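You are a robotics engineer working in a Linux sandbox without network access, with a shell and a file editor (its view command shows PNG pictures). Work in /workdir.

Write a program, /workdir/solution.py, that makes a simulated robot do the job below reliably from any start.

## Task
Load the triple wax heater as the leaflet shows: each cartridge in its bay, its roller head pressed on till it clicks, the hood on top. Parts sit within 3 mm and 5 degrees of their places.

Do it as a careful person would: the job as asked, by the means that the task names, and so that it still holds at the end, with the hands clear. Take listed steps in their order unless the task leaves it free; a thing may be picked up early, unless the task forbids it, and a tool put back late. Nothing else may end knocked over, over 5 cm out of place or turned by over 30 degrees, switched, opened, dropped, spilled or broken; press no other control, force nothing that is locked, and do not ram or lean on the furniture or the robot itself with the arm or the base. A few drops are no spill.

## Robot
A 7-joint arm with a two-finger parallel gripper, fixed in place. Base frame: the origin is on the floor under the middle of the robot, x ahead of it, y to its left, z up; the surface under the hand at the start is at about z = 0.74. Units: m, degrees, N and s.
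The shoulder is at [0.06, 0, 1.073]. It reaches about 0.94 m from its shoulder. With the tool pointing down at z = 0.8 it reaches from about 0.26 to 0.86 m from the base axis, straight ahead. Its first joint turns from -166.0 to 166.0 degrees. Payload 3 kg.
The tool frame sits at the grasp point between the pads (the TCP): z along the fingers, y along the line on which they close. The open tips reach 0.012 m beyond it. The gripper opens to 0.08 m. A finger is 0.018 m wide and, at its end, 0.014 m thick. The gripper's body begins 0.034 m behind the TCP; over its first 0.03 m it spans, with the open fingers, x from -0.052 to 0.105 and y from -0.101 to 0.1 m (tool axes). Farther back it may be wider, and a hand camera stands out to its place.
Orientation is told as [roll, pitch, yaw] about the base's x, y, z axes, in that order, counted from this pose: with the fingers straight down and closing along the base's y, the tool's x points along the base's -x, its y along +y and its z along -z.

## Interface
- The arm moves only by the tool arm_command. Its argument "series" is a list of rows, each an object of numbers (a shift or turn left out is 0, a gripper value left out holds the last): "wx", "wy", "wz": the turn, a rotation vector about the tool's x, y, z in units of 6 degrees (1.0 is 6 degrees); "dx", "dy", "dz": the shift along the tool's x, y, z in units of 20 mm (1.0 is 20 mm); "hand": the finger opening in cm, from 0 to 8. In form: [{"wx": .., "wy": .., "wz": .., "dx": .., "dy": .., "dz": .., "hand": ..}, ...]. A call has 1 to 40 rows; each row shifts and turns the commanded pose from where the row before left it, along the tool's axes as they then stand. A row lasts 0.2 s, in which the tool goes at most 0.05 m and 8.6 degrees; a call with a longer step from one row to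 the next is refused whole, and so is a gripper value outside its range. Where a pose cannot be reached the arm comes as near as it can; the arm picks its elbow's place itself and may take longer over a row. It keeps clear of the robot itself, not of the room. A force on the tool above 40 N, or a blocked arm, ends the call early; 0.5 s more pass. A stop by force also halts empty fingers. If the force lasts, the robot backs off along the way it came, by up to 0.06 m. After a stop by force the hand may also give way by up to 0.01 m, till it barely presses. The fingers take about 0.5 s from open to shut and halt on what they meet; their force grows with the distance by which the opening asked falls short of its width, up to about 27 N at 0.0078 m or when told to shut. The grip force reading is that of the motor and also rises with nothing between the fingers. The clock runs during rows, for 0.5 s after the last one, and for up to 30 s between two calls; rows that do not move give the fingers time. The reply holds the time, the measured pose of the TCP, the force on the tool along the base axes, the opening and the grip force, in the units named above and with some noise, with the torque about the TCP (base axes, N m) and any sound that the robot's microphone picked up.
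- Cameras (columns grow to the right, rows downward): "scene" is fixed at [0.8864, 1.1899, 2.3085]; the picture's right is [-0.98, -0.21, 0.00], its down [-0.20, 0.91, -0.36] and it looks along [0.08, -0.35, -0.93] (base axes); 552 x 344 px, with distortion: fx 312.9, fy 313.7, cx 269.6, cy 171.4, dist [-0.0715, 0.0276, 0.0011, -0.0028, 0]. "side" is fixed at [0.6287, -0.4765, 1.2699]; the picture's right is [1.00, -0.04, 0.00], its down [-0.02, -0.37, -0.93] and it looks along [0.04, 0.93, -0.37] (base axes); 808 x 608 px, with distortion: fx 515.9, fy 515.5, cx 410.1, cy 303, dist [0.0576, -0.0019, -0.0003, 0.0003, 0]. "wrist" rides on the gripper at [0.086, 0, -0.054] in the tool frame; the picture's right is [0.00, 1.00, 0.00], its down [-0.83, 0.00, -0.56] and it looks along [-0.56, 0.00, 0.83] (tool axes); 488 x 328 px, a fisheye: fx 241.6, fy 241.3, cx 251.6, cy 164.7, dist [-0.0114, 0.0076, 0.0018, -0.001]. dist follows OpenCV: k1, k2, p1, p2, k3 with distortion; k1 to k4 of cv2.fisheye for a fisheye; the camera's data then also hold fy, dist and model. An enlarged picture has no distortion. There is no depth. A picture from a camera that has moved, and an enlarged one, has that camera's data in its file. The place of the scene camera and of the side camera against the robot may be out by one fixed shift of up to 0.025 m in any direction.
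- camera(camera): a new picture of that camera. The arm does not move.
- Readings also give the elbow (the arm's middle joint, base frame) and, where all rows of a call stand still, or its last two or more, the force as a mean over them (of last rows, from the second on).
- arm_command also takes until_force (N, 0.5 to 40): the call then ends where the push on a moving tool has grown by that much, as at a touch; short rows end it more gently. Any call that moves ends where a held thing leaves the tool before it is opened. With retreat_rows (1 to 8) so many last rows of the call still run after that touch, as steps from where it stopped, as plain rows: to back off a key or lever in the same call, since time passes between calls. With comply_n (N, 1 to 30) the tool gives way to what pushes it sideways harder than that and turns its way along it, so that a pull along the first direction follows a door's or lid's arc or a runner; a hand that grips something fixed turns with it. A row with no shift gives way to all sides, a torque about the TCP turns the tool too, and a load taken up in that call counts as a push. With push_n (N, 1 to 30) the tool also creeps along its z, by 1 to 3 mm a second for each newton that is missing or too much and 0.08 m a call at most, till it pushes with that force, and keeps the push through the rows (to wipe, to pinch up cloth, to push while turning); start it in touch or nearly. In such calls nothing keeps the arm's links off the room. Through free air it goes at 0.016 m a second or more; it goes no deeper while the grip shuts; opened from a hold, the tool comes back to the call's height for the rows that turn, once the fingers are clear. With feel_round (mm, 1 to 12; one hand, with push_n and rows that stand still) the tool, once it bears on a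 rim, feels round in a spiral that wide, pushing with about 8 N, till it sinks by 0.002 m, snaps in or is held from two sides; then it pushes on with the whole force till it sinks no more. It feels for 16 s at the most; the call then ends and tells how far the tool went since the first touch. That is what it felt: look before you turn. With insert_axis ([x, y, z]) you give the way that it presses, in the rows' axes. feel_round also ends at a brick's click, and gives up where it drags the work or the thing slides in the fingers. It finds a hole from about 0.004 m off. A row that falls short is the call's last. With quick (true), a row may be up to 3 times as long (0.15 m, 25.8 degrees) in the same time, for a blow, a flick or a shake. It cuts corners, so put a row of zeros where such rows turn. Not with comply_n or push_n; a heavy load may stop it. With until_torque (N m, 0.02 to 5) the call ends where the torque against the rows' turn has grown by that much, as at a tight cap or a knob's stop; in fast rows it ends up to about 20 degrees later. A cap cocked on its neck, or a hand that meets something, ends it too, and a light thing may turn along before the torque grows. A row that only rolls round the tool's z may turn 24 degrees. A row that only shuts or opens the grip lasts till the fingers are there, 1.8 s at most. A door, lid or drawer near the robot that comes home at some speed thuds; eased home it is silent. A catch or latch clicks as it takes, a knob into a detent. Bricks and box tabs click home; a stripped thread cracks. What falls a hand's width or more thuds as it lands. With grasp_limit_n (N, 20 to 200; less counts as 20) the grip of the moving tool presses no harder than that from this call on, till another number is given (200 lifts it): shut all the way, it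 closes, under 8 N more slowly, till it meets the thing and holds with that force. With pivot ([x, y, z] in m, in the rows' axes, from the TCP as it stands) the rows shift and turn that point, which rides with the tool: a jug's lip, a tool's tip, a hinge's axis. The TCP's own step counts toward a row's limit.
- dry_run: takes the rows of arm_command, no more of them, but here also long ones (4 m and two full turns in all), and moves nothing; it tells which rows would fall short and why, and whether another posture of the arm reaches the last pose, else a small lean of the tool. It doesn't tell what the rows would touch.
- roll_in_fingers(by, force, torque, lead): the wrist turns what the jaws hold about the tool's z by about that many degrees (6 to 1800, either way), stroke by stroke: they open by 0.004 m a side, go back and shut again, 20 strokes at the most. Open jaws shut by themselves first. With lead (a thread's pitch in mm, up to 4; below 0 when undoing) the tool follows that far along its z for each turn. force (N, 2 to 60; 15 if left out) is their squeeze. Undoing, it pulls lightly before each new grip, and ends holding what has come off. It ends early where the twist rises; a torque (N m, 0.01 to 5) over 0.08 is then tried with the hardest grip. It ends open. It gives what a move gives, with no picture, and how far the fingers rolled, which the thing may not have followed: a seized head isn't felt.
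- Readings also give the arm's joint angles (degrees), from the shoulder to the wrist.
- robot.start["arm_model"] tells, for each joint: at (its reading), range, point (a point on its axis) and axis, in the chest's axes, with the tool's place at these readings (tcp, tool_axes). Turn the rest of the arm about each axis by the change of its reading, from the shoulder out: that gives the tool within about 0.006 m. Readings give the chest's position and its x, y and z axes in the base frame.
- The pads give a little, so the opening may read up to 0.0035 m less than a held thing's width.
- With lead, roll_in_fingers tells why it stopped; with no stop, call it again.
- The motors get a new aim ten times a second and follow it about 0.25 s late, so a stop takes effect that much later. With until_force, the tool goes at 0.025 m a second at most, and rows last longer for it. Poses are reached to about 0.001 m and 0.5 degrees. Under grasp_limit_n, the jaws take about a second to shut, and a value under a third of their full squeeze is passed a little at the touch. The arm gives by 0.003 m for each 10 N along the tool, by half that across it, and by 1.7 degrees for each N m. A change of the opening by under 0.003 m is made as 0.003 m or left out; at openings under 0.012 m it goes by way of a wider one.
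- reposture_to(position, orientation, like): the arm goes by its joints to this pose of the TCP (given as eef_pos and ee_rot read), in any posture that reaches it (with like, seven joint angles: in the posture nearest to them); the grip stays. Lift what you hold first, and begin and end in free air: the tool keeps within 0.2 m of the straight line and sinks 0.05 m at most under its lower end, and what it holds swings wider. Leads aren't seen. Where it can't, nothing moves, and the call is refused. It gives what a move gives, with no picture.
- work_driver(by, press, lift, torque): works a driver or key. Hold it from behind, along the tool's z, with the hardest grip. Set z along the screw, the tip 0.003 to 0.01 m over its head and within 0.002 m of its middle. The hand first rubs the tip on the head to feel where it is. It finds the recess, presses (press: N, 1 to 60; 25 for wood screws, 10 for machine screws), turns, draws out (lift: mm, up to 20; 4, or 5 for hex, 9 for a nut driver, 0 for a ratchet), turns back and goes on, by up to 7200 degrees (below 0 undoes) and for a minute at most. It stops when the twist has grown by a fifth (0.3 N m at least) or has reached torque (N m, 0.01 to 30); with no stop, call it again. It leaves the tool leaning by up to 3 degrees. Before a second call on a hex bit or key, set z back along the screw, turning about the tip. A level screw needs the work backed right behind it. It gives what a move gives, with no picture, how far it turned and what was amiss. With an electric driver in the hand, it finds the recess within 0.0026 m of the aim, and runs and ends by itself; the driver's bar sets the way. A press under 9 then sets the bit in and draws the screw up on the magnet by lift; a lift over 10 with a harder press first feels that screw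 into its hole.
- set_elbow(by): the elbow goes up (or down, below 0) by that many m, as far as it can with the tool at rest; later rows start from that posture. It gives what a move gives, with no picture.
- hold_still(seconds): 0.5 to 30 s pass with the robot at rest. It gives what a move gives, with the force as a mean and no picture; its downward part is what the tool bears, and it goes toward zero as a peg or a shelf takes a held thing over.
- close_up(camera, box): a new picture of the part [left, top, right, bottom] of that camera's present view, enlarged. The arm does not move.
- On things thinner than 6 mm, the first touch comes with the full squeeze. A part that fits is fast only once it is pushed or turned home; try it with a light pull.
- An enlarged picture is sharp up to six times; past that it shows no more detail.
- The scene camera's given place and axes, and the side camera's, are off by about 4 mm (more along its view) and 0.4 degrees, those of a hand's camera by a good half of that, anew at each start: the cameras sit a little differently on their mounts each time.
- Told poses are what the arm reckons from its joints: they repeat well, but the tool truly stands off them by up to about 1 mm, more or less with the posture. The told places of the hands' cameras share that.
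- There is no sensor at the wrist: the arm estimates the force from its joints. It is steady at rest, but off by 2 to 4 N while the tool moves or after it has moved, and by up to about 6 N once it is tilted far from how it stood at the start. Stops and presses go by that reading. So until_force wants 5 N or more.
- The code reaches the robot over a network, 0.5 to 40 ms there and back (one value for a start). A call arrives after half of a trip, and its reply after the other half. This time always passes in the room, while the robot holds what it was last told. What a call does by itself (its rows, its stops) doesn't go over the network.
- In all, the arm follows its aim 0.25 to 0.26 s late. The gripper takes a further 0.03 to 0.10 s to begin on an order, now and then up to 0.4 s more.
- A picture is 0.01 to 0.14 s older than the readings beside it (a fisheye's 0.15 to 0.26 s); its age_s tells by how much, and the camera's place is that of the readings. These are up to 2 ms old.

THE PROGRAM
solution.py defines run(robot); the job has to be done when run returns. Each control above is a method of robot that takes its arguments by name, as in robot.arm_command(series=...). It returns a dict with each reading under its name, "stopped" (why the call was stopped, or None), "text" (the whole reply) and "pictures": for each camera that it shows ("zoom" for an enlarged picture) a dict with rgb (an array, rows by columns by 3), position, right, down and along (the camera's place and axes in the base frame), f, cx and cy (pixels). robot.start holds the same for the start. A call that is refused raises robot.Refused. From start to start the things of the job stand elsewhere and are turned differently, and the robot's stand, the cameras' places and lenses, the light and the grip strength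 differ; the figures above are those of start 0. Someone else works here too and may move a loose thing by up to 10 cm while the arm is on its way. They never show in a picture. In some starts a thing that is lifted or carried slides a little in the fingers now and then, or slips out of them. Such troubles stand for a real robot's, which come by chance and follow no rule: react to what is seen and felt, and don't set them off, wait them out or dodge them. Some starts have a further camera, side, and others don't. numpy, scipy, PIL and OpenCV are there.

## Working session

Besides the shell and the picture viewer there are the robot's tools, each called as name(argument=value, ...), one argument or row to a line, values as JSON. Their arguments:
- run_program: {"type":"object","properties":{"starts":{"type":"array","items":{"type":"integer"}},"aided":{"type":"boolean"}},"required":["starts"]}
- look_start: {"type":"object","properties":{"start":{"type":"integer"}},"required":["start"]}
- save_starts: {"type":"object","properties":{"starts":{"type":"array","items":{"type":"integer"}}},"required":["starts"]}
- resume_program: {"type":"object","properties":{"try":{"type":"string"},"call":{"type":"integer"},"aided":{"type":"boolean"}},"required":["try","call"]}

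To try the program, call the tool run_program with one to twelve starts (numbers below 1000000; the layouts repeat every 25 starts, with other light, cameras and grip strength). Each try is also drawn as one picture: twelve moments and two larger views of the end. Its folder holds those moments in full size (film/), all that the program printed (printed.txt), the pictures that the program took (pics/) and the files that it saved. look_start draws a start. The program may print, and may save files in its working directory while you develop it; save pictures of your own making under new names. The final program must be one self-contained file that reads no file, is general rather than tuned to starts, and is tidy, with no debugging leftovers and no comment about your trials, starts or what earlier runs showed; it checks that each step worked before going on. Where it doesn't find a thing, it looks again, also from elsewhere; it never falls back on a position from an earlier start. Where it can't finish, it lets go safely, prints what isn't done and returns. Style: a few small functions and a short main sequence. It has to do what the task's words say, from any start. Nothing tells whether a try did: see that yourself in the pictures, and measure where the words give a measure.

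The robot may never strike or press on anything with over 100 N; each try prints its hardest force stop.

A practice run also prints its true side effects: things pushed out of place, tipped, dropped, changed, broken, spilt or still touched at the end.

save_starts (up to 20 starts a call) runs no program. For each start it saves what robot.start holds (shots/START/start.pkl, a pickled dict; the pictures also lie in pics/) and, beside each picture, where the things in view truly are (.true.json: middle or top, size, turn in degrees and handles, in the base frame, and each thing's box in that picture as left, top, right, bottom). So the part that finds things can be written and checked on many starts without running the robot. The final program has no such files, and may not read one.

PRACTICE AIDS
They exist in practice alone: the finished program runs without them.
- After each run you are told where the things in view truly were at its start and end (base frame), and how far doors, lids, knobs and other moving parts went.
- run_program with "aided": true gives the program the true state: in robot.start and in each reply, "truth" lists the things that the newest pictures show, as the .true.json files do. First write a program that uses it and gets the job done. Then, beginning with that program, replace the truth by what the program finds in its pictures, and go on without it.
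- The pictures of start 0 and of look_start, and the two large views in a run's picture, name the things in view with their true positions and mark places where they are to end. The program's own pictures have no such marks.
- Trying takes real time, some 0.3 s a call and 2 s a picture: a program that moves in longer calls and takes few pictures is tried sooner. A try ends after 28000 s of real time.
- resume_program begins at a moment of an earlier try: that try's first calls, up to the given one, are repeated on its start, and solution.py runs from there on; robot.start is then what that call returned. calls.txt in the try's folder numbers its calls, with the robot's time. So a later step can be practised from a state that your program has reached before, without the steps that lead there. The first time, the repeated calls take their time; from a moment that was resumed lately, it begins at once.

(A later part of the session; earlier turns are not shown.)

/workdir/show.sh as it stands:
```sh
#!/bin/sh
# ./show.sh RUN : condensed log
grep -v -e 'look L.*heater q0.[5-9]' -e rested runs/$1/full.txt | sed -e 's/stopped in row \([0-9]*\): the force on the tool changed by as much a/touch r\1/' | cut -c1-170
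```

```bash
cd /workdir && for s in 50 58 59 61 62; do echo == $s; ./show.sh 018_start$s | grep -v '^         ' | grep -v -e 'look L' -e holds -e SEATED | cut -c1-120; done
```

```text
== 50
[  44] survey #41 mount [ 0.5  2.5 -1.4  0.  -0.1  0.1]
[  66] TAKE #47 honey cartridge t0 c0.8 w25/45 l0>0 SEAT q [ 64.  38.  10.  92.  -8.  51. -58.]
[  81]   #60 [] touch r8 [-3.7, -5.2, 0.9]
[  85]    push -> -1.0
[  85]    let go #60 off [-0.1  0.4 -1. ] [ 0.1 -0.1 -0. ] [-3.7, -5.2, 0.9]
[  89]    seat L32 honey cartridge True q0.76 0.91 dz -0.7 click False
[  98] TAKE #70 rose cartridge t90 c8.9 w56/76 l42>48 t0 [0.16 0.54] q [ 82.  28.   2. 126. -95.  33. -40.]
[ 117]    let go #80 off [ 0.4  0.4 -0.1] [ 0.  -0.1  0. ] [-1.1, 0.0, 1.3]
[ 132] TAKE #88 rose cartridge t0 c1.1 w25/45 l3>3 SEAT q [ 84.  18.  -4. 125.   1.  40. -21.]
[ 157]    push -> -1.5
[ 157]    let go #101 off [ 0.1 -0.9 -1.5] [-0.2 -0.4  0.3] [-6.0, -5.4, 22.9]
[ 161]    seat L44 rose cartridge True q0.80 0.87 dz -0.0 click False
[ 174] TAKE #112 aloe cartridge t90 c23.2 w56/76 l9>9 t90 [0.04 0.62] q [ 78.  66.  16.  58. -12.  51. -33.]
[ 189]   #122 [] touch r4 [-1.6, 0.3, -1.3]
[ 191]    let go #122 off [ 0.2 -0.1  0.2] [ 0.  -0.2  0.2] [-1.6, 0.3, -1.3]
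[ 200] TAKE #129 aloe cartridge t89 c8.5 w56/76 l26>63 t0 [0.08 0.62] q [75. 42.  4. 96. 27. 55. 50.]
[ 218]    let go #139 off [-0.6 -0.2  0.2] [-0.3  0.1  0.3] [-0.5, -0.1, 3.1]
[ 224] elbow [30.6, 37.5, 49.3, 119.0, 62.7, 39.7, -132.5] -> [60.3, 27.4, 15.9, 117.5, 79.2, 55.2, -138.0] None
[ 234] TAKE #148 aloe cartridge t0 c1.0 w25/45 l0>0 SEAT q [  82.   27.    6.  112.   -4.   42. -150.]
[ 261]   #162 [] touch r8 [-3.1, -3.1, 1.1]
[ 265]    push -> -0.9
[ 265]    let go #162 off [ 0.3  0.5 -0.9] [0.  0.2 0.3] [-3.1, -3.1, 1.1]
[ 268]    seat L60 aloe cartridge True q0.50 0.85 dz -0.6 click False
[ 279] TAKE #172 wide head t110 c23.1 w54/74 l8>2 t100 [0.6  0.06] q [ 32.  34. -16. 112.   7.  41. -38.]
[ 294]   #182 [] touch r4 [-1.1, 1.2, 0.8]
[ 296]    let go #182 off [ 0.   1.7 -0.7] [ 0.4 -0.2  0.1] [-1.1, 1.2, 0.8]
[ 310] TAKE #189 wide head t111 c14.0 w54/74 l36>57 t18 [0.6  0.06] q [  -8.   37.    6.  105.   25.   66. -149.]
[ 327]   #199 [] touch r4 [-1.1, 1.3, -0.2]
[ 329]    let go #199 off [0.2 0.  1. ] [-0.  -0.3 -0.1] [-1.1, 1.3, -0.2]
[ 343] TAKE #207 wide head t0 c1.6 w24/44 l3>3 SEAT q [ 25.  27. -17. 126.  13.  31. -21.]
[ 364]   #220 ['heard: snap'] touch r4 [-0.7, -1.2, 0.3]
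[ 366]    push -> -0.2
[ 366]    let go #220 off [ 0.1  0.  -0.3] [-0.  -0.2 -0.2] [-0.7, -1.2, 0.3]
[ 369]    seat L76 wide head True q0.68 0.78 dz 0.6 click True
[ 385] TAKE #231 narrow head t103 c24.8 w54/74 l25>26 t100 [0.52 0.14] q [ 33.  24.  -3. 130.  65.  22.  40.]
[ 404]    let go #241 off [-0.2  0.8 -0.1] [ 0.   0.5 -0.1] [-1.5, 0.6, 3.4]
[ 414] TAKE #248 narrow head t110 c14.0 w54/74 l35>57 t18 [0.52 0.1 ] q [  -2.   20.   10.  138.   64.   36. -141.]
[ 432]    let go #258 off [-0.3  0.5  0.7] [-0.  -0.1  0.1] [-1.7, 1.5, 2.5]
[ 446] TAKE #266 narrow head t0 c1.8 w24/44 l6>6 SEAT q [  13.   19.    0.  138.    2.   28. -170.]
[ 467]   #279 ['heard: snap'] None [-6.6, -4.9, 27.2]
[ 469]    push -> -0.5
[ 469]    let go #279 off [ 0.9  0.2 -0.5] [ 0.  -0.3 -0.4] [-6.6, -4.9, 27.2]
[ 472]    seat L92 narrow head True q0.84 0.83 dz -1.0 click True
[ 485] TAKE #290 medium head t109 c24.4 w54/74 l29>38 t100 [0.56 0.1 ] q [ 42.  52.  -8.  74.  -4.  80. -24.]
[ 498]   #300 [] touch r4 [-0.7, 1.3, 0.5]
[ 500]    let go #300 off [ 0.4  1.1 -0.1] [-0.1  0.1  0. ] [-0.7, 1.3, 0.5]
[ 511] TAKE #307 medium head t111 c14.0 w54/74 l36>57 t18 [0.56 0.1 ] q [   2.   24.   -1.  131.   61.   43. -141.]
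[ 526]   #317 [] touch r4 [-0.9, 1.6, -0.1]
[ 529]    let go #317 off [-0.1 -0.1  0.7] [-0.1  0.  -0.3] [-0.9, 1.6, -0.1]
[ 542] TAKE #325 medium head t0 c1.7 w24/44 l3>3 SEAT q [ 35.  24. -21. 132.  17.  28. -20.]
[ 560]   #338 ['heard: snap'] touch r4 [-2.1, -0.1, 0.8]
[ 562]    push -> -0.9
[ 562]    let go #338 off [-0.7  0.4 -0.9] [-0.  -0.1 -0.2] [-2.1, -0.1, 0.8]
[ 564]    seat L108 medium head True q0.76 0.84 dz -0.2 click True
[ 576] TAKE #348 hood t5 c1.7 w20/40 l2>6 SEAT q [ 30.  57. -14.  58.  11.  65.   1.]
[ 603]   #361 [] touch r2 [-1.5, -0.4, -0.4]
[ 605]    push -> 7.3
[ 622]   #363 [] touch r2 [-0.3, 1.0, -0.1]
[ 623]    push -> -0.6
[ 623]    let go #363 off [ 0.5  0.8 -0.6] [-0.   0.4 -0.2] [-0.3, 1.0, -0.1]
[ 626]    seat L116 hood True q0.46 0.77 dz 1.8 click False
The heater is loaded.
== 58
[  46] survey #44 mount [-0.5 -2.6 -0.4 -0.2 -0.  -0. ]
[  70] TAKE #50 honey cartridge t0 c1.0 w25/45 l0>0 SEAT q [77. 35.  5. 97. -4. 48.  6.]
[  90]    push -> -1.3
[  90]    let go #63 off [ 2.4 -0.1 -1.3] [ 0.2 -0.2  0.1] [-1.4, -1.9, 21.9]
[  94]    seat L35 honey cartridge True q0.76 0.87 dz -1.0 click False
[ 103] TAKE #73 rose cartridge t0 c1.0 w25/45 l3>3 SEAT q [ 68.  49.  16.  74. -11.  57. -50.]
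[ 124]    push -> -1.6
[ 124]    let go #86 off [ 3.3 -0.  -1.6] [ 0.1 -0.7 -0. ] [-3.1, -4.2, 24.4]
[ 128]    seat L43 rose cartridge True q0.80 0.84 dz 0.2 click False
[ 139] TAKE #97 aloe cartridge t90 c10.9 w56/76 l18>72 t0 [0.04 0.66] q [ 81.  42.   8. 104. -10.  16.   0.]
[ 156]   #107 [] touch r4 [0.4, -0.9, 1.1]
[ 158]    let go #107 off [ 0.4  0.2 -0.1] [-0.1  0.   0.3] [0.4, -0.9, 1.1]
[ 172] TAKE #115 aloe cartridge t0 c1.1 w25/45 l3>3 SEAT q [ 85.  34.   8.  99.  -8.  50. -23.]
[ 192]    push -> -1.5
[ 192]    let go #128 off [ 3.  -0.  -1.5] [ 0.  -0.5  0.1] [-2.5, -1.5, 25.2]
[ 197]    seat L55 aloe cartridge True q0.73 0.85 dz 0.0 click False
[ 206] TAKE #139 narrow head t90 c14.8 w54/74 l33>36 t21 [0.44 0.22] q [ 65.  34. -10. 110. -28.  56. -42.]
[ 224]    let go #149 off [ 0.3 -0.2 -0.6] [ 0. -0.  0.] [0.5, 1.1, 1.6]
[ 238] TAKE #157 narrow head t0 c1.8 w24/44 l6>6 SEAT q [ 52.  17. -20. 145.   6.  25. -33.]
[ 257]   #170 ['heard: snap'] None [-3.0, -8.0, 26.5]
[ 259]    push -> -1.1
[ 259]    let go #170 off [-0.1  0.5 -1.1] [0.1 0.2 0.2] [-3.0, -8.0, 26.5]
[ 263]    seat L67 narrow head True q0.78 0.79 dz 0.4 click True
[ 275] TAKE #181 medium head t110 c15.5 w54/74 l53>36 t21 [0.4  0.26] q [ 74.  33. -20. 121. -63.  49. -38.]
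[ 291]   #191 [] touch r4 [-0.2, 0.5, 1.3]
[ 293]    let go #191 off [-0.4  1.   2.7] [ 0.  -0.   0.4] [-0.2, 0.5, 1.3]
[ 307] TAKE #199 medium head t0 c2.1 w24/44 l6>6 SEAT q [ 50.  15. -12. 147.  -3.  23. -38.]
[ 325]   #212 ['heard: snap'] touch r3 [0.5, -0.9, 2.9]
[ 327]    push -> -0.9
[ 327]    let go #212 off [-0.6 -0.1 -0.9] [-0.2 -0.2 -0.1] [0.5, -0.9, 2.9]
[ 330]    seat L79 medium head True q0.70 0.77 dz -0.7 click True
[ 342] TAKE #222 hood t0 c7.2 w20/40 l0>0 t0 [0.48 0.18] q [ 38.  35.  -5.  96.   5.  49. -60.]
[ 359]    let go #232 off [ 0.2 -0.3 -0.4] [0.1 0.  0.2] [0.9, 1.1, 0.5]
[ 370] TAKE #240 wide head t111 c15.4 w54/74 l54>36 t21 [0.08 0.58] q [ 58.  44. -15. 100. -47.  64. -43.]
[ 394]    let go #254 off [ 0.6 -0.  -0.1] [-0.2  0.3  0.3] [-0.3, 0.5, 0.2]
[ 409] TAKE #262 wide head t0 c1.4 w24/44 l3>3 SEAT q [ 98.  36.  -7. 108.   6.  39.  -5.]
[ 430]   #275 ['heard: snap'] None [-3.4, -10.8, 26.1]
[ 432]    push -> -1.2
[ 432]    let go #275 off [-0.2  0.5 -1.2] [-0.3  0.4  0.1] [-3.4, -10.8, 26.1]
[ 435]    seat L97 wide head True q0.68 0.81 dz -1.0 click True
[ 451] TAKE #286 hood t1 c1.6 w20/40 l1>0 SEAT q [ 49.   4. -25. 147.   5.  28. -76.]
[ 479]   #299 [] touch r2 [0.9, 0.7, 0.4]
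[ 480]    push -> 7.1
[ 480]   #300 [] stopped in row 5: it sank and bears again, or is held from t [0.3, 1.2, 1.1]
[ 484]   #301 [] touch r2 [0.6, 1.1, 1.1]
[ 485]    push -> -0.2
[ 485]    let go #301 off [-1.  -0.7 -0.2] [-0.1  0.2  0.4] [0.6, 1.1, 1.1]
[ 487]    seat L105 hood False q0.54 0.59 dz -0.5 click False
[ 487] NOT HOME hood
[ 498] TAKE #310 hood t1 c1.2 w20/40 l1>0 SEAT q [ 70.  17.  -1. 113.   0.  50.  20.]
[ 522]   #323 [] touch r2 [0.1, 0.2, 1.6]
[ 523]    push -> 7.1
[ 523]   #324 [] stopped in row 5: it sank and bears again, or is held from t [0.6, 0.1, 1.1]
[ 526]   #325 [] touch r2 [0.3, 0.4, 1.1]
[ 527]    push -> -0.1
[ 527]    let go #325 off [-1.7  1.2 -0.1] [0.4 0.6 0.3] [0.3, 0.4, 1.1]
[ 530]    seat L113 hood True q0.55 0.67 dz 0.2 click False
The heater is loaded.
== 59
[  44] survey #42 mount [-0.3 -2.9 -0.1 -0.1 -0.1  0.1]
[  68] TAKE #48 honey cartridge t0 c0.8 w25/45 l0>0 SEAT q [ 60.  44.  21.  84. -18.  56. -50.]
[  85]   #61 [] touch r8 [-2.0, -3.2, 1.5]
[  89]    push -> 0.2
[  89]    let go #61 off [ 1.5 -0.7  0.2] [-0.1 -0.   0.2] [-2.0, -3.2, 1.5]
[  92]    seat L33 honey cartridge True q0.76 0.86 dz 0.1 click False
[ 102] TAKE #70 rose cartridge t0 c1.4 w25/45 l0>0 SEAT q [  38.   32.   32.  108.  -23.   47. -136.]
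[ 121]   #83 [] touch r8 [-4.4, -0.2, 1.8]
[ 126]    push -> -0.3
[ 126]    let go #83 off [-1.1  1.1 -0.3] [ 0.3 -0.3  0.1] [-4.4, -0.2, 1.8]
[ 129]    seat L41 rose cartridge True q0.80 0.87 dz 0.6 click False
[ 138] TAKE #92 aloe cartridge t0 c0.9 w25/45 l0>0 SEAT q [ 66.  41.  23.  91. -19.  52. -15.]
[ 156]   #105 [] touch r8 [-2.1, -1.7, 0.1]
[ 160]    push -> 0.1
[ 160]    let go #105 off [-0.6  0.7  0.1] [ 0.1 -0.2  0. ] [-2.1, -1.7, 0.1]
[ 164]    seat L49 aloe cartridge True q0.74 0.89 dz 0.3 click False
[ 180] TAKE #116 wide head t122 c18.6 w54/74 l60>36 t27 [0.56 0.1 ] q [  7.  36.  -2. 116.  90.  57.  23.]
[ 201]    let go #127 off [-0.8  0.1  0.4] [-0.2 -0.1  0. ] [2.3, 1.6, 1.1]
[ 215] TAKE #135 wide head t0 c1.6 w24/44 l3>3 SEAT q [ 26.  24. -14. 132.   9.  28. -35.]
[ 236]   #148 ['heard: snap'] stopped in row 3: the force on the tool passed its limit at  [-1.3, 0.0, 0.3]
[ 237]    push -> 1.0
[ 237]    let go #148 off [0.9 0.9 1. ] [ 0.   0.2 -0. ] [-1.3, 0.0, 0.3]
[ 240]    seat L61 wide head True q0.71 0.73 dz 1.2 click True
[ 254] TAKE #158 narrow head t90 c16.3 w54/74 l12>57 t21 [0.56 0.1 ] q [ 45.  31. -10. 122.   3.  16.  17.]
[ 269]   #168 [] touch r4 [-0.4, 1.7, 0.3]
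[ 271]    let go #168 off [-1.1 -0.1  1.4] [-0.3  0.1 -0.3] [-0.4, 1.7, 0.3]
[ 285] TAKE #176 narrow head t0 c1.8 w24/44 l3>3 SEAT q [ 21.  23.  -9. 132.   4.  27. -32.]
[ 308]   #189 ['heard: snap'] touch r3 [-1.3, 0.1, -0.4]
[ 310]    push -> 0.4
[ 310]    let go #189 off [-0.2  0.3  0.4] [-0.  -0.3 -0. ] [-1.3, 0.1, -0.4]
[ 313]    seat L73 narrow head True q0.80 0.80 dz 1.3 click True
[ 325] TAKE #200 medium head t113 c15.8 w54/74 l38>54 t21 [0.48 0.18] q [  10.   25.   15.  130.   87.   24. -143.]
[ 343]   #210 [] touch r4 [0.0, -1.8, 1.5]
[ 345]    let go #210 off [-0.1  0.9  1. ] [-0.2  0.1 -0.2] [0.0, -1.8, 1.5]
[ 358] TAKE #218 medium head t0 c1.9 w24/44 l6>6 SEAT q [ 36.  18. -12. 141.  13.  27.  13.]
[ 378]   #231 ['heard: snap'] touch r4 [-1.1, 0.6, 0.9]
[ 380]    push -> 0.1
[ 380]    let go #231 off [ 0.3 -0.5  0.1] [ 0.1 -0.2  0.4] [-1.1, 0.6, 0.9]
[ 383]    seat L85 medium head True q0.79 0.85 dz 1.0 click True
[ 394] TAKE #241 hood t11 c2.3 w20/40 l3>12 SEAT q [  19.   58.   11.   57.  -13.   66. -171.]
[ 425]   #255 [] touch r3 [-0.7, 1.3, -0.6]
[ 427]    push -> 0.2
[ 427]    let go #255 off [1.  0.7 0.2] [-0.1 -0.1 -0. ] [-0.7, 1.3, -0.6]
[ 429]    seat L93 hood True q0.68 0.68 dz 1.0 click False
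The heater is loaded.
== 61
[  44] survey #44 mount [-0.7 -2.   0.6 -0.2  0.1 -0. ]
[  69] TAKE #50 honey cartridge t0 c1.9 w25/45 l6>6 SEAT q [ 66.  64.  10.  46.  -4.  68. -63.]
[  91]    push -> -0.2
[  91]    let go #63 off [-0.  -0.9 -0.2] [-0.3  0.2 -0. ] [-9.3, -8.3, 24.0]
[  95]    seat L35 honey cartridge True q0.73 0.89 dz -0.0 click False
[ 103] TAKE #73 rose cartridge t0 c0.9 w25/45 l3>3 SEAT q [ 59.  49.   8.  72.  -4.  58. -65.]
[ 126]    push -> -0.7
[ 126]    let go #86 off [-1.7 -1.  -0.7] [-0.3  0.1  0.1] [-3.1, -7.3, 24.2]
[ 131]    seat L43 rose cartridge True q0.79 0.80 dz 0.4 click False
[ 142] TAKE #96 aloe cartridge t0 c1.0 w25/45 l3>3 SEAT q [ 71.  52.   9.  68.  -6.  58. -36.]
[ 165]    push -> -0.0
[ 165]    let go #109 off [-1.1 -0.8 -0. ] [-0.2 -0.2  0.1] [-3.3, -7.1, 26.2]
[ 169]    seat L51 aloe cartridge True q0.65 0.88 dz 0.0 click False
[ 179] TAKE #120 wide head t110 c24.1 w54/74 l10>20 t100 [0.64 0.18] q [ 38.  48. -13.  89.  13.  34.  -0.]
[ 194]    let go #130 off [-0.2 -0.3  0.6] [-0.4  0.1 -0. ] [-0.6, -0.3, 1.9]
[ 197] elbow [60.7, 36.9, -39.8, 123.7, 14.0, 14.7, 46.1] -> [25.9, 28.4, -9.3, 121.5, -39.4, 19.3, 84.3] None
[ 214] TAKE #139 wide head t111 c14.1 w54/74 l36>57 t18 [0.64 0.14] q [ -21.   59.   41.   82.  -11.   77. -132.]
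[ 221] elbow [-22.0, 56.9, 42.1, 82.3, -9.8, 78.7, -131.4] -> [-6.7, 49.4, 20.6, 82.3, 8.1, 78.5, -141.8] None
[ 230]   #150 [] touch r4 [-2.4, 1.7, 1.3]
[ 232]    let go #150 off [0.1 0.9 1.3] [ 0.1  0.  -0.2] [-2.4, 1.7, 1.3]
[ 246] TAKE #158 wide head t0 c1.3 w24/44 l0>0 SEAT q [ 19.  32.  -5. 116.   6.  32. -11.]
[ 266]   #171 ['heard: snap'] None [-8.7, -5.5, 23.6]
[ 268]    push -> -0.3
[ 268]    let go #171 off [-0.1  0.4 -0.3] [ 0.  -0.1 -0.2] [-8.7, -5.5, 23.6]
[ 272]    seat L67 wide head True q0.53 0.75 dz 0.1 click True
[ 301] TAKE #191 narrow head t116 c24.2 w54/74 l10>8 t100 [0.44 0.38] q [  29.   34.    9.  114.   -3.   22. -164.]
[ 325]    let go #202 off [-0.2 -0.2  0. ] [ 0.1 -0.2  0. ] [-0.1, 0.0, 3.4]
[ 327] elbow [93.2, 30.5, -45.3, 129.0, 28.7, 31.2, 57.5] -> [77.6, 24.5, -30.7, 130.1, 11.3, 28.2, 69.6] None
[ 342] TAKE #211 narrow head t110 c13.9 w54/74 l35>57 t18 [0.44 0.38] q [  28.   32.    6.  115.   34.   55. -141.]
[ 361]   #222 [] touch r4 [0.0, -0.1, 1.5]
[ 364]    let go #222 off [ 0.7 -0.2  0.9] [-0. -0. -0.] [0.0, -0.1, 1.5]
[ 378] TAKE #230 narrow head t0 c1.6 w24/44 l3>3 SEAT q [ 50.  26.  -6. 128.   8.  29.  18.]
[ 404]   #243 ['heard: snap'] stopped in row 4: the force on the tool passed its limit at  [-0.6, -0.2, 1.3]
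[ 406]    push -> -0.8
[ 406]    let go #243 off [ 0.2  0.  -0.8] [ 0.1 -0.1  0.3] [-0.6, -0.2, 1.3]
[ 409]    seat L87 narrow head True q0.79 0.78 dz -0.4 click True
[ 421] TAKE #253 medium head t103 c23.6 w54/74 l18>10 t100 [0.56 0.26] q [ 43.  37. -11. 108. -20.  30. -50.]
[ 438]    let go #263 off [ 0.3  0.3 -0.8] [-0.   0.1 -0.3] [-0.6, 0.8, 2.1]
[ 453] TAKE #270 medium head t111 c14.0 w54/74 l36>57 t18 [0.56 0.22] q [   7.   46.   17.   91.    6.   75. -151.]
[ 468]   #280 [] touch r4 [-0.8, 0.6, 2.4]
[ 471]    let go #280 off [0.  0.6 0.5] [ 0.2 -0.1 -0.1] [-0.8, 0.6, 2.4]
[ 485] TAKE #288 medium head t0 c1.5 w24/44 l3>3 SEAT q [ 28.  26.  -4. 126.   2.  30. -16.]
[ 507]   #304 ['heard: snap'] None [-6.3, -7.5, 24.1]
[ 509]    push -> -0.3
[ 509]    let go #304 off [ 0.4  0.6 -0.3] [ 0.1 -0.3  0.4] [-6.3, -7.5, 24.1]
[ 513]    seat L105 medium head True q0.68 0.80 dz 0.5 click True
[ 526] TAKE #315 hood t5 c4.7 w20/40 l19>24 SEAT q [28. 63. -4. 51.  0. 48. 12.]
[ 559]   #329 [] touch r3 [-0.5, -0.1, 1.6]
[ 561]    push -> 1.0
[ 561]    let go #329 off [0.6 0.5 1. ] [ 0.3  0.  -0. ] [-0.5, -0.1, 1.6]
[ 563]    seat L113 hood True q0.65 0.82 dz 1.4 click False
The heater is loaded.
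== 62
[  48] survey #44 mount [ 1.2  1.1 -1.3 -0.1 -0.1 -0. ]
[  69] TAKE #50 honey cartridge t0 c1.0 w25/45 l0>0 SEAT q [ 72.  48.  13.  76. -12.  57. -83.]
[  84]   #63 [] touch r8 [-2.0, -4.2, 3.1]
[  88]    push -> -0.8
[  88]    let go #63 off [-1.1  0.2 -0.8] [0.  0.3 0.2] [-2.0, -4.2, 3.1]
[  91]    seat L35 honey cartridge True q0.76 0.89 dz -0.7 click False
[  98] TAKE #72 rose cartridge t0 c1.0 w25/45 l3>3 SEAT q [ 68.  52.   9.  67.  -5.  60. -58.]
[ 103]   #76 [] stopped in row 4: the held thing left the tool; the commande [1.7, -1.0, -1.5]
Looking again: the rose cartridge slipped out of the fingers.
[ 124] elbow [47.4, 21.6, -35.3, 86.5, 9.1, 75.2, -95.5] -> [27.2, 18.6, -10.3, 86.6, -0.2, 74.8, -89.8] None
[ 139] survey #100 mount [ 1.2  1.1 -1.3 -0.1 -0.1 -0. ]
[ 148] TAKE #106 aloe cartridge t0 c1.0 w25/45 l3>3 SEAT q [ 77.  58.  18.  60. -20.  63.  54.]
[ 171]    push -> -1.0
[ 171]    let go #119 off [-0.1  0.5 -1. ] [ 0.1 -0.4  0. ] [-4.7, -9.8, 24.2]
[ 175]    seat L52 aloe cartridge True q0.75 0.90 dz -0.3 click False
[ 178] elbow [23.1, 28.1, 35.9, 110.4, -17.2, 47.5, -81.0] -> [31.0, 25.8, 27.2, 110.7, -11.2, 46.5, -85.0] None
[ 185] TAKE #131 rose cartridge t90 c0.8 w0/0 l10>10 t90 [0.21 0.64] q [ 68.  52.  18.  79. -28.  45. -44.]
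[ 188]   #133 [] touch r2 [-3.3, -2.6, 3.0]
Looking again: the rose cartridge has been slid aside.
[ 228] survey #159 mount [ 1.2  1.1 -1.3 -0.1 -0.1 -0. ]
[ 241] TAKE #165 rose cartridge t90 c30.0 w56/76 l0>0 t90 [0.04 0.66] q [ 70.  59.  21.  68. -22.  56. -42.]
[ 258]    let go #175 off [-0.4 -0.7  0.3] [0.  0.  0.2] [-1.9, -0.7, 3.0]
[ 272] TAKE #182 rose cartridge t90 c8.6 w56/76 l18>72 t0 [0.08 0.66] q [  48.   56.   40.   89.  -20.   53. -100.]
[ 279] elbow [47.7, 52.6, 40.6, 89.8, -17.7, 54.3, -101.4] -> [65.1, 45.1, 18.7, 90.2, 5.0, 52.7, -114.2] None
[ 290]    let go #193 off [ 0.  -0.1  0.5] [-0.2 -0.   0.1] [-1.9, -1.4, 4.6]
[ 304] TAKE #201 rose cartridge t0 c1.0 w25/45 l0>0 SEAT q [ 87.  32.   1. 102.  -1.  46. -30.]
[ 310]   #207 ['heard: thud'] stopped in row 4: the held thing left the tool; the commande [-0.8, -1.4, 0.8]
Looking again: the rose cartridge slipped out of the fingers.
[ 331] elbow [49.3, 22.8, -37.9, 85.9, 10.6, 75.7, -96.6] -> [32.2, 19.5, -16.4, 86.0, 2.0, 75.0, -91.5] None
[ 345] survey #228 mount [ 1.2  1.1 -1.3 -0.1 -0.1 -0. ]
[ 354] TAKE #234 rose cartridge t90 c20.8 w25/45 l0>0 t90 [0.04 0.66] q [ 74.  57.  26.  74. -27.  55. -14.]
[ 370]    let go #244 off [-0.  -0.4  0.6] [ 0.1  0.  -0. ] [-2.5, -2.7, 1.3]
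[ 378] TAKE #251 rose cartridge t87 c7.7 w25/45 l27>60 t0 [0.08 0.66] q [65. 54. 20. 76.  8. 65. 54.]
[ 394]   #261 [] touch r2 [-2.2, -0.5, 1.5]
[ 396]    let go #261 off [ 0.4 -1.1 21.5] [-0.3 -0.3 -0.1] [-2.2, -0.5, 1.5]
[ 398] elbow [19.9, 62.2, 68.1, 128.6, -1.1, -17.1, -67.5] -> [37.5, 48.1, 38.4, 116.8, -67.0, -27.6, 8.8] None
[ 410] TAKE #269 rose cartridge t0 c1.0 w25/45 l0>0 SEAT q [ 54.  38.  38. 103. -30.  49. -15.]
[ 417] elbow [53.2, 35.7, 39.1, 102.7, -28.1, 52.0, -16.4] -> [70.7, 30.2, 18.8, 103.6, -12.9, 48.6, -25.5] None
[ 428]   #283 [] touch r8 [-3.8, -5.7, 2.3]
[ 432]    push -> -1.0
[ 432]    let go #283 off [ 0.7 -0.2 -1. ] [-0.   0.1 -0.1] [-3.8, -5.7, 2.3]
[ 435]    seat L93 rose cartridge True q0.79 0.89 dz -0.5 click False
[ 446] TAKE #293 wide head t111 c14.2 w54/74 l39>57 t15 [0.56 0.18] q [   2.   42.   31.  111.   67.    7. -110.]
[ 462]   #303 [] touch r4 [-1.1, -1.2, 3.4]
[ 464]    let go #303 off [-0.4  0.5  0.3] [-0.4 -0.2 -0. ] [-1.1, -1.2, 3.4]
[ 478] TAKE #311 wide head t0 c1.5 w24/44 l3>3 SEAT q [ 35.  26. -14. 128.  12.  30.  -9.]
[ 500]   #324 ['heard: snap'] None [-4.5, -10.3, 27.5]
[ 502]    push -> -0.5
[ 502]    let go #324 off [ 0.1 -0.4 -0.4] [-0.1 -0.3 -0. ] [-4.5, -10.3, 27.5]
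[ 505]    seat L105 wide head True q0.81 0.76 dz -1.1 click True
[ 515] TAKE #335 narrow head t119 c25.9 w54/74 l19>35 t100 [0.4 0.3] q [  23.   29.   20.  123.   19.   30. -137.]
[ 531]   #349 [] touch r4 [-4.0, -2.2, 3.7]
[ 533]    let go #349 off [0.7 1.4 0. ] [-0.1 -0.3  0.1] [-4.0, -2.2, 3.7]
[ 536] elbow [2.9, 16.0, 43.0, 141.7, 117.4, 3.1, -144.2] -> [18.3, 12.8, 28.0, 143.3, 113.5, 7.3, -137.4] None
[ 551] TAKE #358 narrow head t110 c15.2 w54/74 l35>57 t18 [0.4 0.3] q [  26.   32.   22.  116.  -25.   71. -185.]
[ 566]   #365 [] stopped in row 16: the held thing left the tool; the command [-2.8, 0.3, 1.3]
Looking again: the narrow head slipped out of the fingers.
[ 604] survey #385 mount [ 1.2  1.1 -1.3 -0.1 -0.1 -0. ]
[ 613] TAKE #391 narrow head t110 c13.9 w54/74 l35>57 t18 [0.44 0.26] q [  14.   21.   10.  136.   54.   40. -142.]
[ 630]    let go #401 off [0.1 0.4 0.4] [0.  0.3 0. ] [-0.7, -3.8, 5.9]
[ 645] TAKE #409 narrow head t0 c1.8 w24/44 l6>6 SEAT q [  34.   18.    1.  140.    2.   27. -167.]
[ 663]   #422 ['heard: snap'] touch r4 [-2.1, -4.2, 3.3]
[ 665]    push -> -0.9
[ 665]    let go #422 off [ 0.2  0.5 -0.9] [-0.3 -0.1  0.1] [-2.1, -4.2, 3.3]
[ 668]    seat L131 narrow head True q0.82 0.81 dz 0.1 click True
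[ 680] TAKE #432 medium head t0 c9.2 w54/74 l9>9 t0 [0.52 0.22] q [ 50.  34. -12. 114.  18.  25. -22.]
[ 697]    let go #442 off [ 0.5  0.4 -0.7] [ 0.  -0.4 -0. ] [-2.2, -0.6, -0.4]
[ 710] TAKE #450 medium head t0 c1.7 w24/44 l3>3 SEAT q [ 37.  23. -10. 134.   3.  26. -55.]
[ 727]   #463 ['heard: snap'] None [-6.2, -7.9, 27.8]
[ 729]    push -> -0.6
[ 729]    let go #463 off [ 0.   0.6 -0.6] [ 0.2 -0.2 -0.1] [-6.2, -7.9, 27.8]
[ 732]    seat L143 medium head True q0.77 0.80 dz 0.4 click True
[ 743] TAKE #474 hood t0 c1.1 w20/40 l0>0 SEAT q [  34.   42.    6.   82.   -4.   56. -110.]
[ 769]   #487 [] touch r3 [-2.2, -1.8, -0.9]
[ 770]    push -> 1.0
[ 770]    let go #487 off [0.6 0.8 1. ] [ 0.2  0.1 -0. ] [-2.2, -1.8, -0.9]
[ 773]    seat L151 hood True q0.45 0.82 dz 0.8 click False
The heater is loaded.
```

```bash
cd /workdir && grep -B3 -h 'slipped out' runs/015_*/full.txt runs/016_*/full.txt | grep -v -e 'look L' -e '^--' | cut -c1-130; grep -h 'Looking again' runs/016_*/full.txt | sort | uniq -c; cat t_plan.py t_top.py lg.py
```

```text
[ 200]    rested err(-0.2 0.4 0.9 y-0.3 t-0.3)
[ 202] TAKE #130 aloe cartridge t90 c8.4 w56/76 l30>60 t0 [0.08 0.62] q [ 81.  42.   7. 102. -64.  26. -82.]
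[ 208]   #134 [] stopped in row 4: the held thing left the tool; the commande [-1.2, -1.3, -0.2]
Looking again: the aloe cartridge slipped out of the fingers.
[ 380]    holds 54 45.1
[ 386]   #237 [] stopped in row 4: the held thing left the tool; the commande [-0.1, 0.2, 1.2]
Looking again: the wide head slipped out of the fingers.
[ 593] TAKE #371 medium head t115 c22.6 w54/74 l11>20 t100 [0.52 0.18] q [ 30.  31.   0. 116.  20.  35.   4.]
[ 600]    holds 53 41.6
[ 600]   #377 [] stopped in row 13: the held thing left the tool; the command [0.5, 0.5, -1.3]
Looking again: the medium head slipped out of the fingers.
[ 264]    holds 24 26.0
[ 264] elbow [-0.8, 10.9, -34.1, 150.3, -10.3, 21.0, -43.5] -> [-0.8, 11.0, -34.1, 150.3, -10.2, 21.0, -43.5] None
[ 265]   #167 [] stopped in row 6: the held thing left the tool; the commande [1.5, -1.4, 0.8]
Looking again: the wide head slipped out of the fingers.
[ 580]    rested err(1.7 3.8 -2.8 y-0.2 t0.9)
[ 584] TAKE #369 hood t1 c1.2 w20/40 l1>0 SEAT q [-41.  33.  18. 100. -12.  49. -79.]
[ 587]   #372 [] stopped in row 3: the held thing left the tool; the commande [0.0, -0.4, 0.1]
Looking again: the hood slipped out of the fingers.
[ 350] TAKE #172 wide head t89 c19.1 w54/74 l26>36 t27 [0.6  0.22] q [ 33.  58. -12.  65.  10.  84.  -9.]
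[ 358]    holds 54 43.6
[ 358]   #178 [] stopped in row 23: the held thing left the tool; the command [0.8, 1.5, -1.9]
Looking again: the wide head slipped out of the fingers.
[ 606] TAKE #289 medium head t111 c17.1 w54/74 l30>57 t24 [0.52 0.3 ] q [  23.   56.   21.   71.  -19.   86. -177.]
[ 614]    holds 53 43.3
[ 614]   #295 [] stopped in row 40: the held thing left the tool; the command [0.0, 1.2, -1.2]
Looking again: the medium head slipped out of the fingers.
[ 181] TAKE #71 rose cartridge t0 c0.9 w25/45 l3>3 SEAT q [ 55.  40.  10.  89.  -5.  51. -69.]
[ 188]   #75 [] stopped in row 4: the held thing left the tool; the commande [0.5, -0.3, -1.2]
Looking again: the rose cartridge slipped out of the fingers.
      1 Looking again: the hand met something on its way down to the aloe cartridge.
      1 Looking again: the heater is not as expected.
      1 Looking again: the honey cartridge has been slid aside.
      2 Looking again: the hood does not go into its seat.
      1 Looking again: the medium head slipped out of the fingers.
      1 Looking again: the rose cartridge slipped out of the fingers.
     11 Looking again: the wide head is not as expected.
      1 Looking again: the wide head slipped out of the fingers.
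      9 Looking again: there is no way to take the aloe cartridge.
import os; os.environ['OMP_NUM_THREADS']=os.environ['OPENBLAS_NUM_THREADS']='1'
from dev import *
def scene_of(s):
    F=pickle.load(open('fits/%d.pkl'%s,'rb')); sc=Scene(); sc.outline=F['outline']
    for t in sc.things: t.pose=F['poses'][t.name]
    return sc
def one(s):
    sc=scene_of(s); st=pickle.load(open('shots/%d/start.pkl'%(s%25),'rb')); K=Kinematics(st); hand=tcp_of(st); out=['== %d'%s]; T0=time.time(); n=0
    for due in (list(sc.cartridges),list(sc.heads),[sc.hood]):
        for k in range(14):
            if not due: break
            m=next_move(K,sc,due,hand); n+=1
            if m.goal is None: out.append('NONE '+str([p.name for p in due])); break
            p=m.part; pick=p.pose@m.grasp; put=m.goal@m.grasp; ends=shift(z=HOVER+p.depth*m.seats*np.array([0,1]))@np.array([pick,put])
            R0=routes(K,K.solve(hand[None])[0],np.array([hand,ends[0]]),[(hand_shape(m.opening),np.eye(4))],sc.known())
            R=routes(K,K.solve(ends[:1])[0],ends,[(hand_shape(m.width),np.eye(4)),(p.shape,inverse(m.grasp))],sc.known(p))
            if not(m.seats and m.cost<4): out.append('%s t%.0f c%.0f w%d l%.0f>%.0f %s%s'%(p.name[:4],tilt(p.pose),m.cost,m.width,tilt(pick@HAND_DOWN),tilt(put@HAND_DOWN),'SEAT' if m.seats else 't%.0f'%tilt(m.goal),'' if R and R0 else ' NOROUTE'))
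            hand=ends[1]; p.pose=m.goal; p.moved=True
            if p in due: due.remove(p); due.insert(0,p)
            if m.seats: sc.mount_on_heater(p); due.remove(p)
            elif tilt(p.pose)<30: p.pose=levelled(p.pose)
            elif 'head' in p.name and m.width:
                q=p.pose@turn('x',10*np.sign(p.pose[2,1])); p.pose=shift(z=TABLE_Z-p.shape.lowest(q))@q
    print(' | '.join(out),'n%d %.0fs'%(n,time.time()-T0),flush=True)
if __name__=='__main__':
    from multiprocessing import Pool
    Pool(2).map(one,eval(sys.argv[1]),1)
from t_mv import *
def top(sc,p,title,extra=(),half=0.22,n=300):
    im=np.full((n,n,3),230,np.uint8); c=p.centre[:2]
    px=lambda P:np.int32((np.c_[c[1]-P[:,1],c[0]-P[:,0]]/half+1)*n/2)
    cv2.fillConvexPoly(im,px(sc.outline),(170,200,170))
    for t in sorted(sc.known()+list(extra),key=lambda t:apply(t.pose,t.shape.corners)[:,2].max()):
        for pc in t.shape.pieces:
            if pc.solid:
                P=apply(t.pose,pc.corners); P=np.vstack([P+[a*pc.radius,b*pc.radius,0] for a in(-1,1) for b in (-1,1)]); H=cv2.convexHull(px(P))
                if t.name!='hand': cv2.fillConvexPoly(im,H,PAL[pc.colour].tolist())
                cv2.polylines(im,[H],True,(0,0,255) if t is p else (0,0,0))
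    cv2.arrowedLine(im,(n//2,n//2),tuple(px((c-0.08*unit(c-SHOULDER[:2]))[None])[0].tolist()),(255,0,0))
    cv2.putText(im,title,(4,14),0,0.45,(0,0,0)); return im
def grid(T,w=5):
    T=T+[T[0]*0]*(-len(T)%w); cv2.imwrite('v/a.png',np.vstack([np.hstack(T[k:k+w]) for k in range(0,len(T),w)]))
if __name__=='__main__':
    T=[]
    for s,k in eval(sys.argv[1]):
        sc,K,hand,p=case(s,k); T.append(top(sc,p,'%d/%d %s t%.0f r%.2f'%(s,k,p.name,tilt(p.pose),norm((p.centre-SHOULDER)[:2]))))
    grid(T)
import os; os.environ['OMP_NUM_THREADS']=os.environ['OPENBLAS_NUM_THREADS']='1'
from dev import *
_C={}
def log(run):
    if run not in _C: _C[run]=pickle.load(open((glob.glob('/workdir/runs/%s/log.pkl'%run)+glob.glob('/workdir/runs/%s*/log.pkl'%run))[0],'rb'))
    return _C[run]
def pic(l): return dict(l['pic'],rgb=cv2.imdecode(l['pic']['rgb'],1))
def scene_at(l):
    sc=Scene(); sc.mount=l['mount']; sc.balance=l['balance']
    for t in list(sc.things):
        if t.name in l['poses']: t.pose=l['poses'][t.name]
        else: sc.mount_on_heater(t)
    return sc
def thing(sc,k): return next(t for t in sc.things if k in t.name)
def views(run,idx,sc=None):
    L=log(run); sc=sc or scene_at(L[idx[-1]]); return sc,[mkview(dict(L[i],pic=pic(L[i])),sc) for i in idx]
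def true_of(run,i,name):
    for l in log(run)[i::-1]:
        g=truth_of({t['name']:t for t in l['truth'] or []},name)
        if g: return g
def err(t,pose,g):
    c=pose@np.r_[0,0,g['size'][2]/2,1]; yaw=np.degrees(np.arctan2(pose[1,0],pose[0,0]))
    return np.round(np.r_[(c[:3]-g['centre'])*1e3,(yaw-g['yaw']+90)%180-90,tilt(pose)-g['tilt']],1)
def crop(im,v,t,pose,pad=1.25,size=400):
    P=v.project(apply(pose,t.shape.corners))[0]; c=(P.max(0)+P.min(0))/2; h=np.ptp(P,axis=0).max()/2*pad
    M=np.array([[size/2/h,0,size/2-c[0]*size/2/h],[0,size/2/h,size/2-c[1]*size/2/h]]); out=cv2.warpAffine(im,M,(size,size),flags=cv2.INTER_CUBIC); raw=out.copy()
    Q,N,ok=v.edges(t,pose,0.002)
    for u,o in zip(v.project(Q)[0]@M[:,:2].T+M[:,2],ok): cv2.circle(out,tuple(int(round(a*16)) for a in u),24,(0,200,255) if o else (0,0,255),-1,cv2.LINE_AA,4)
    return out
```

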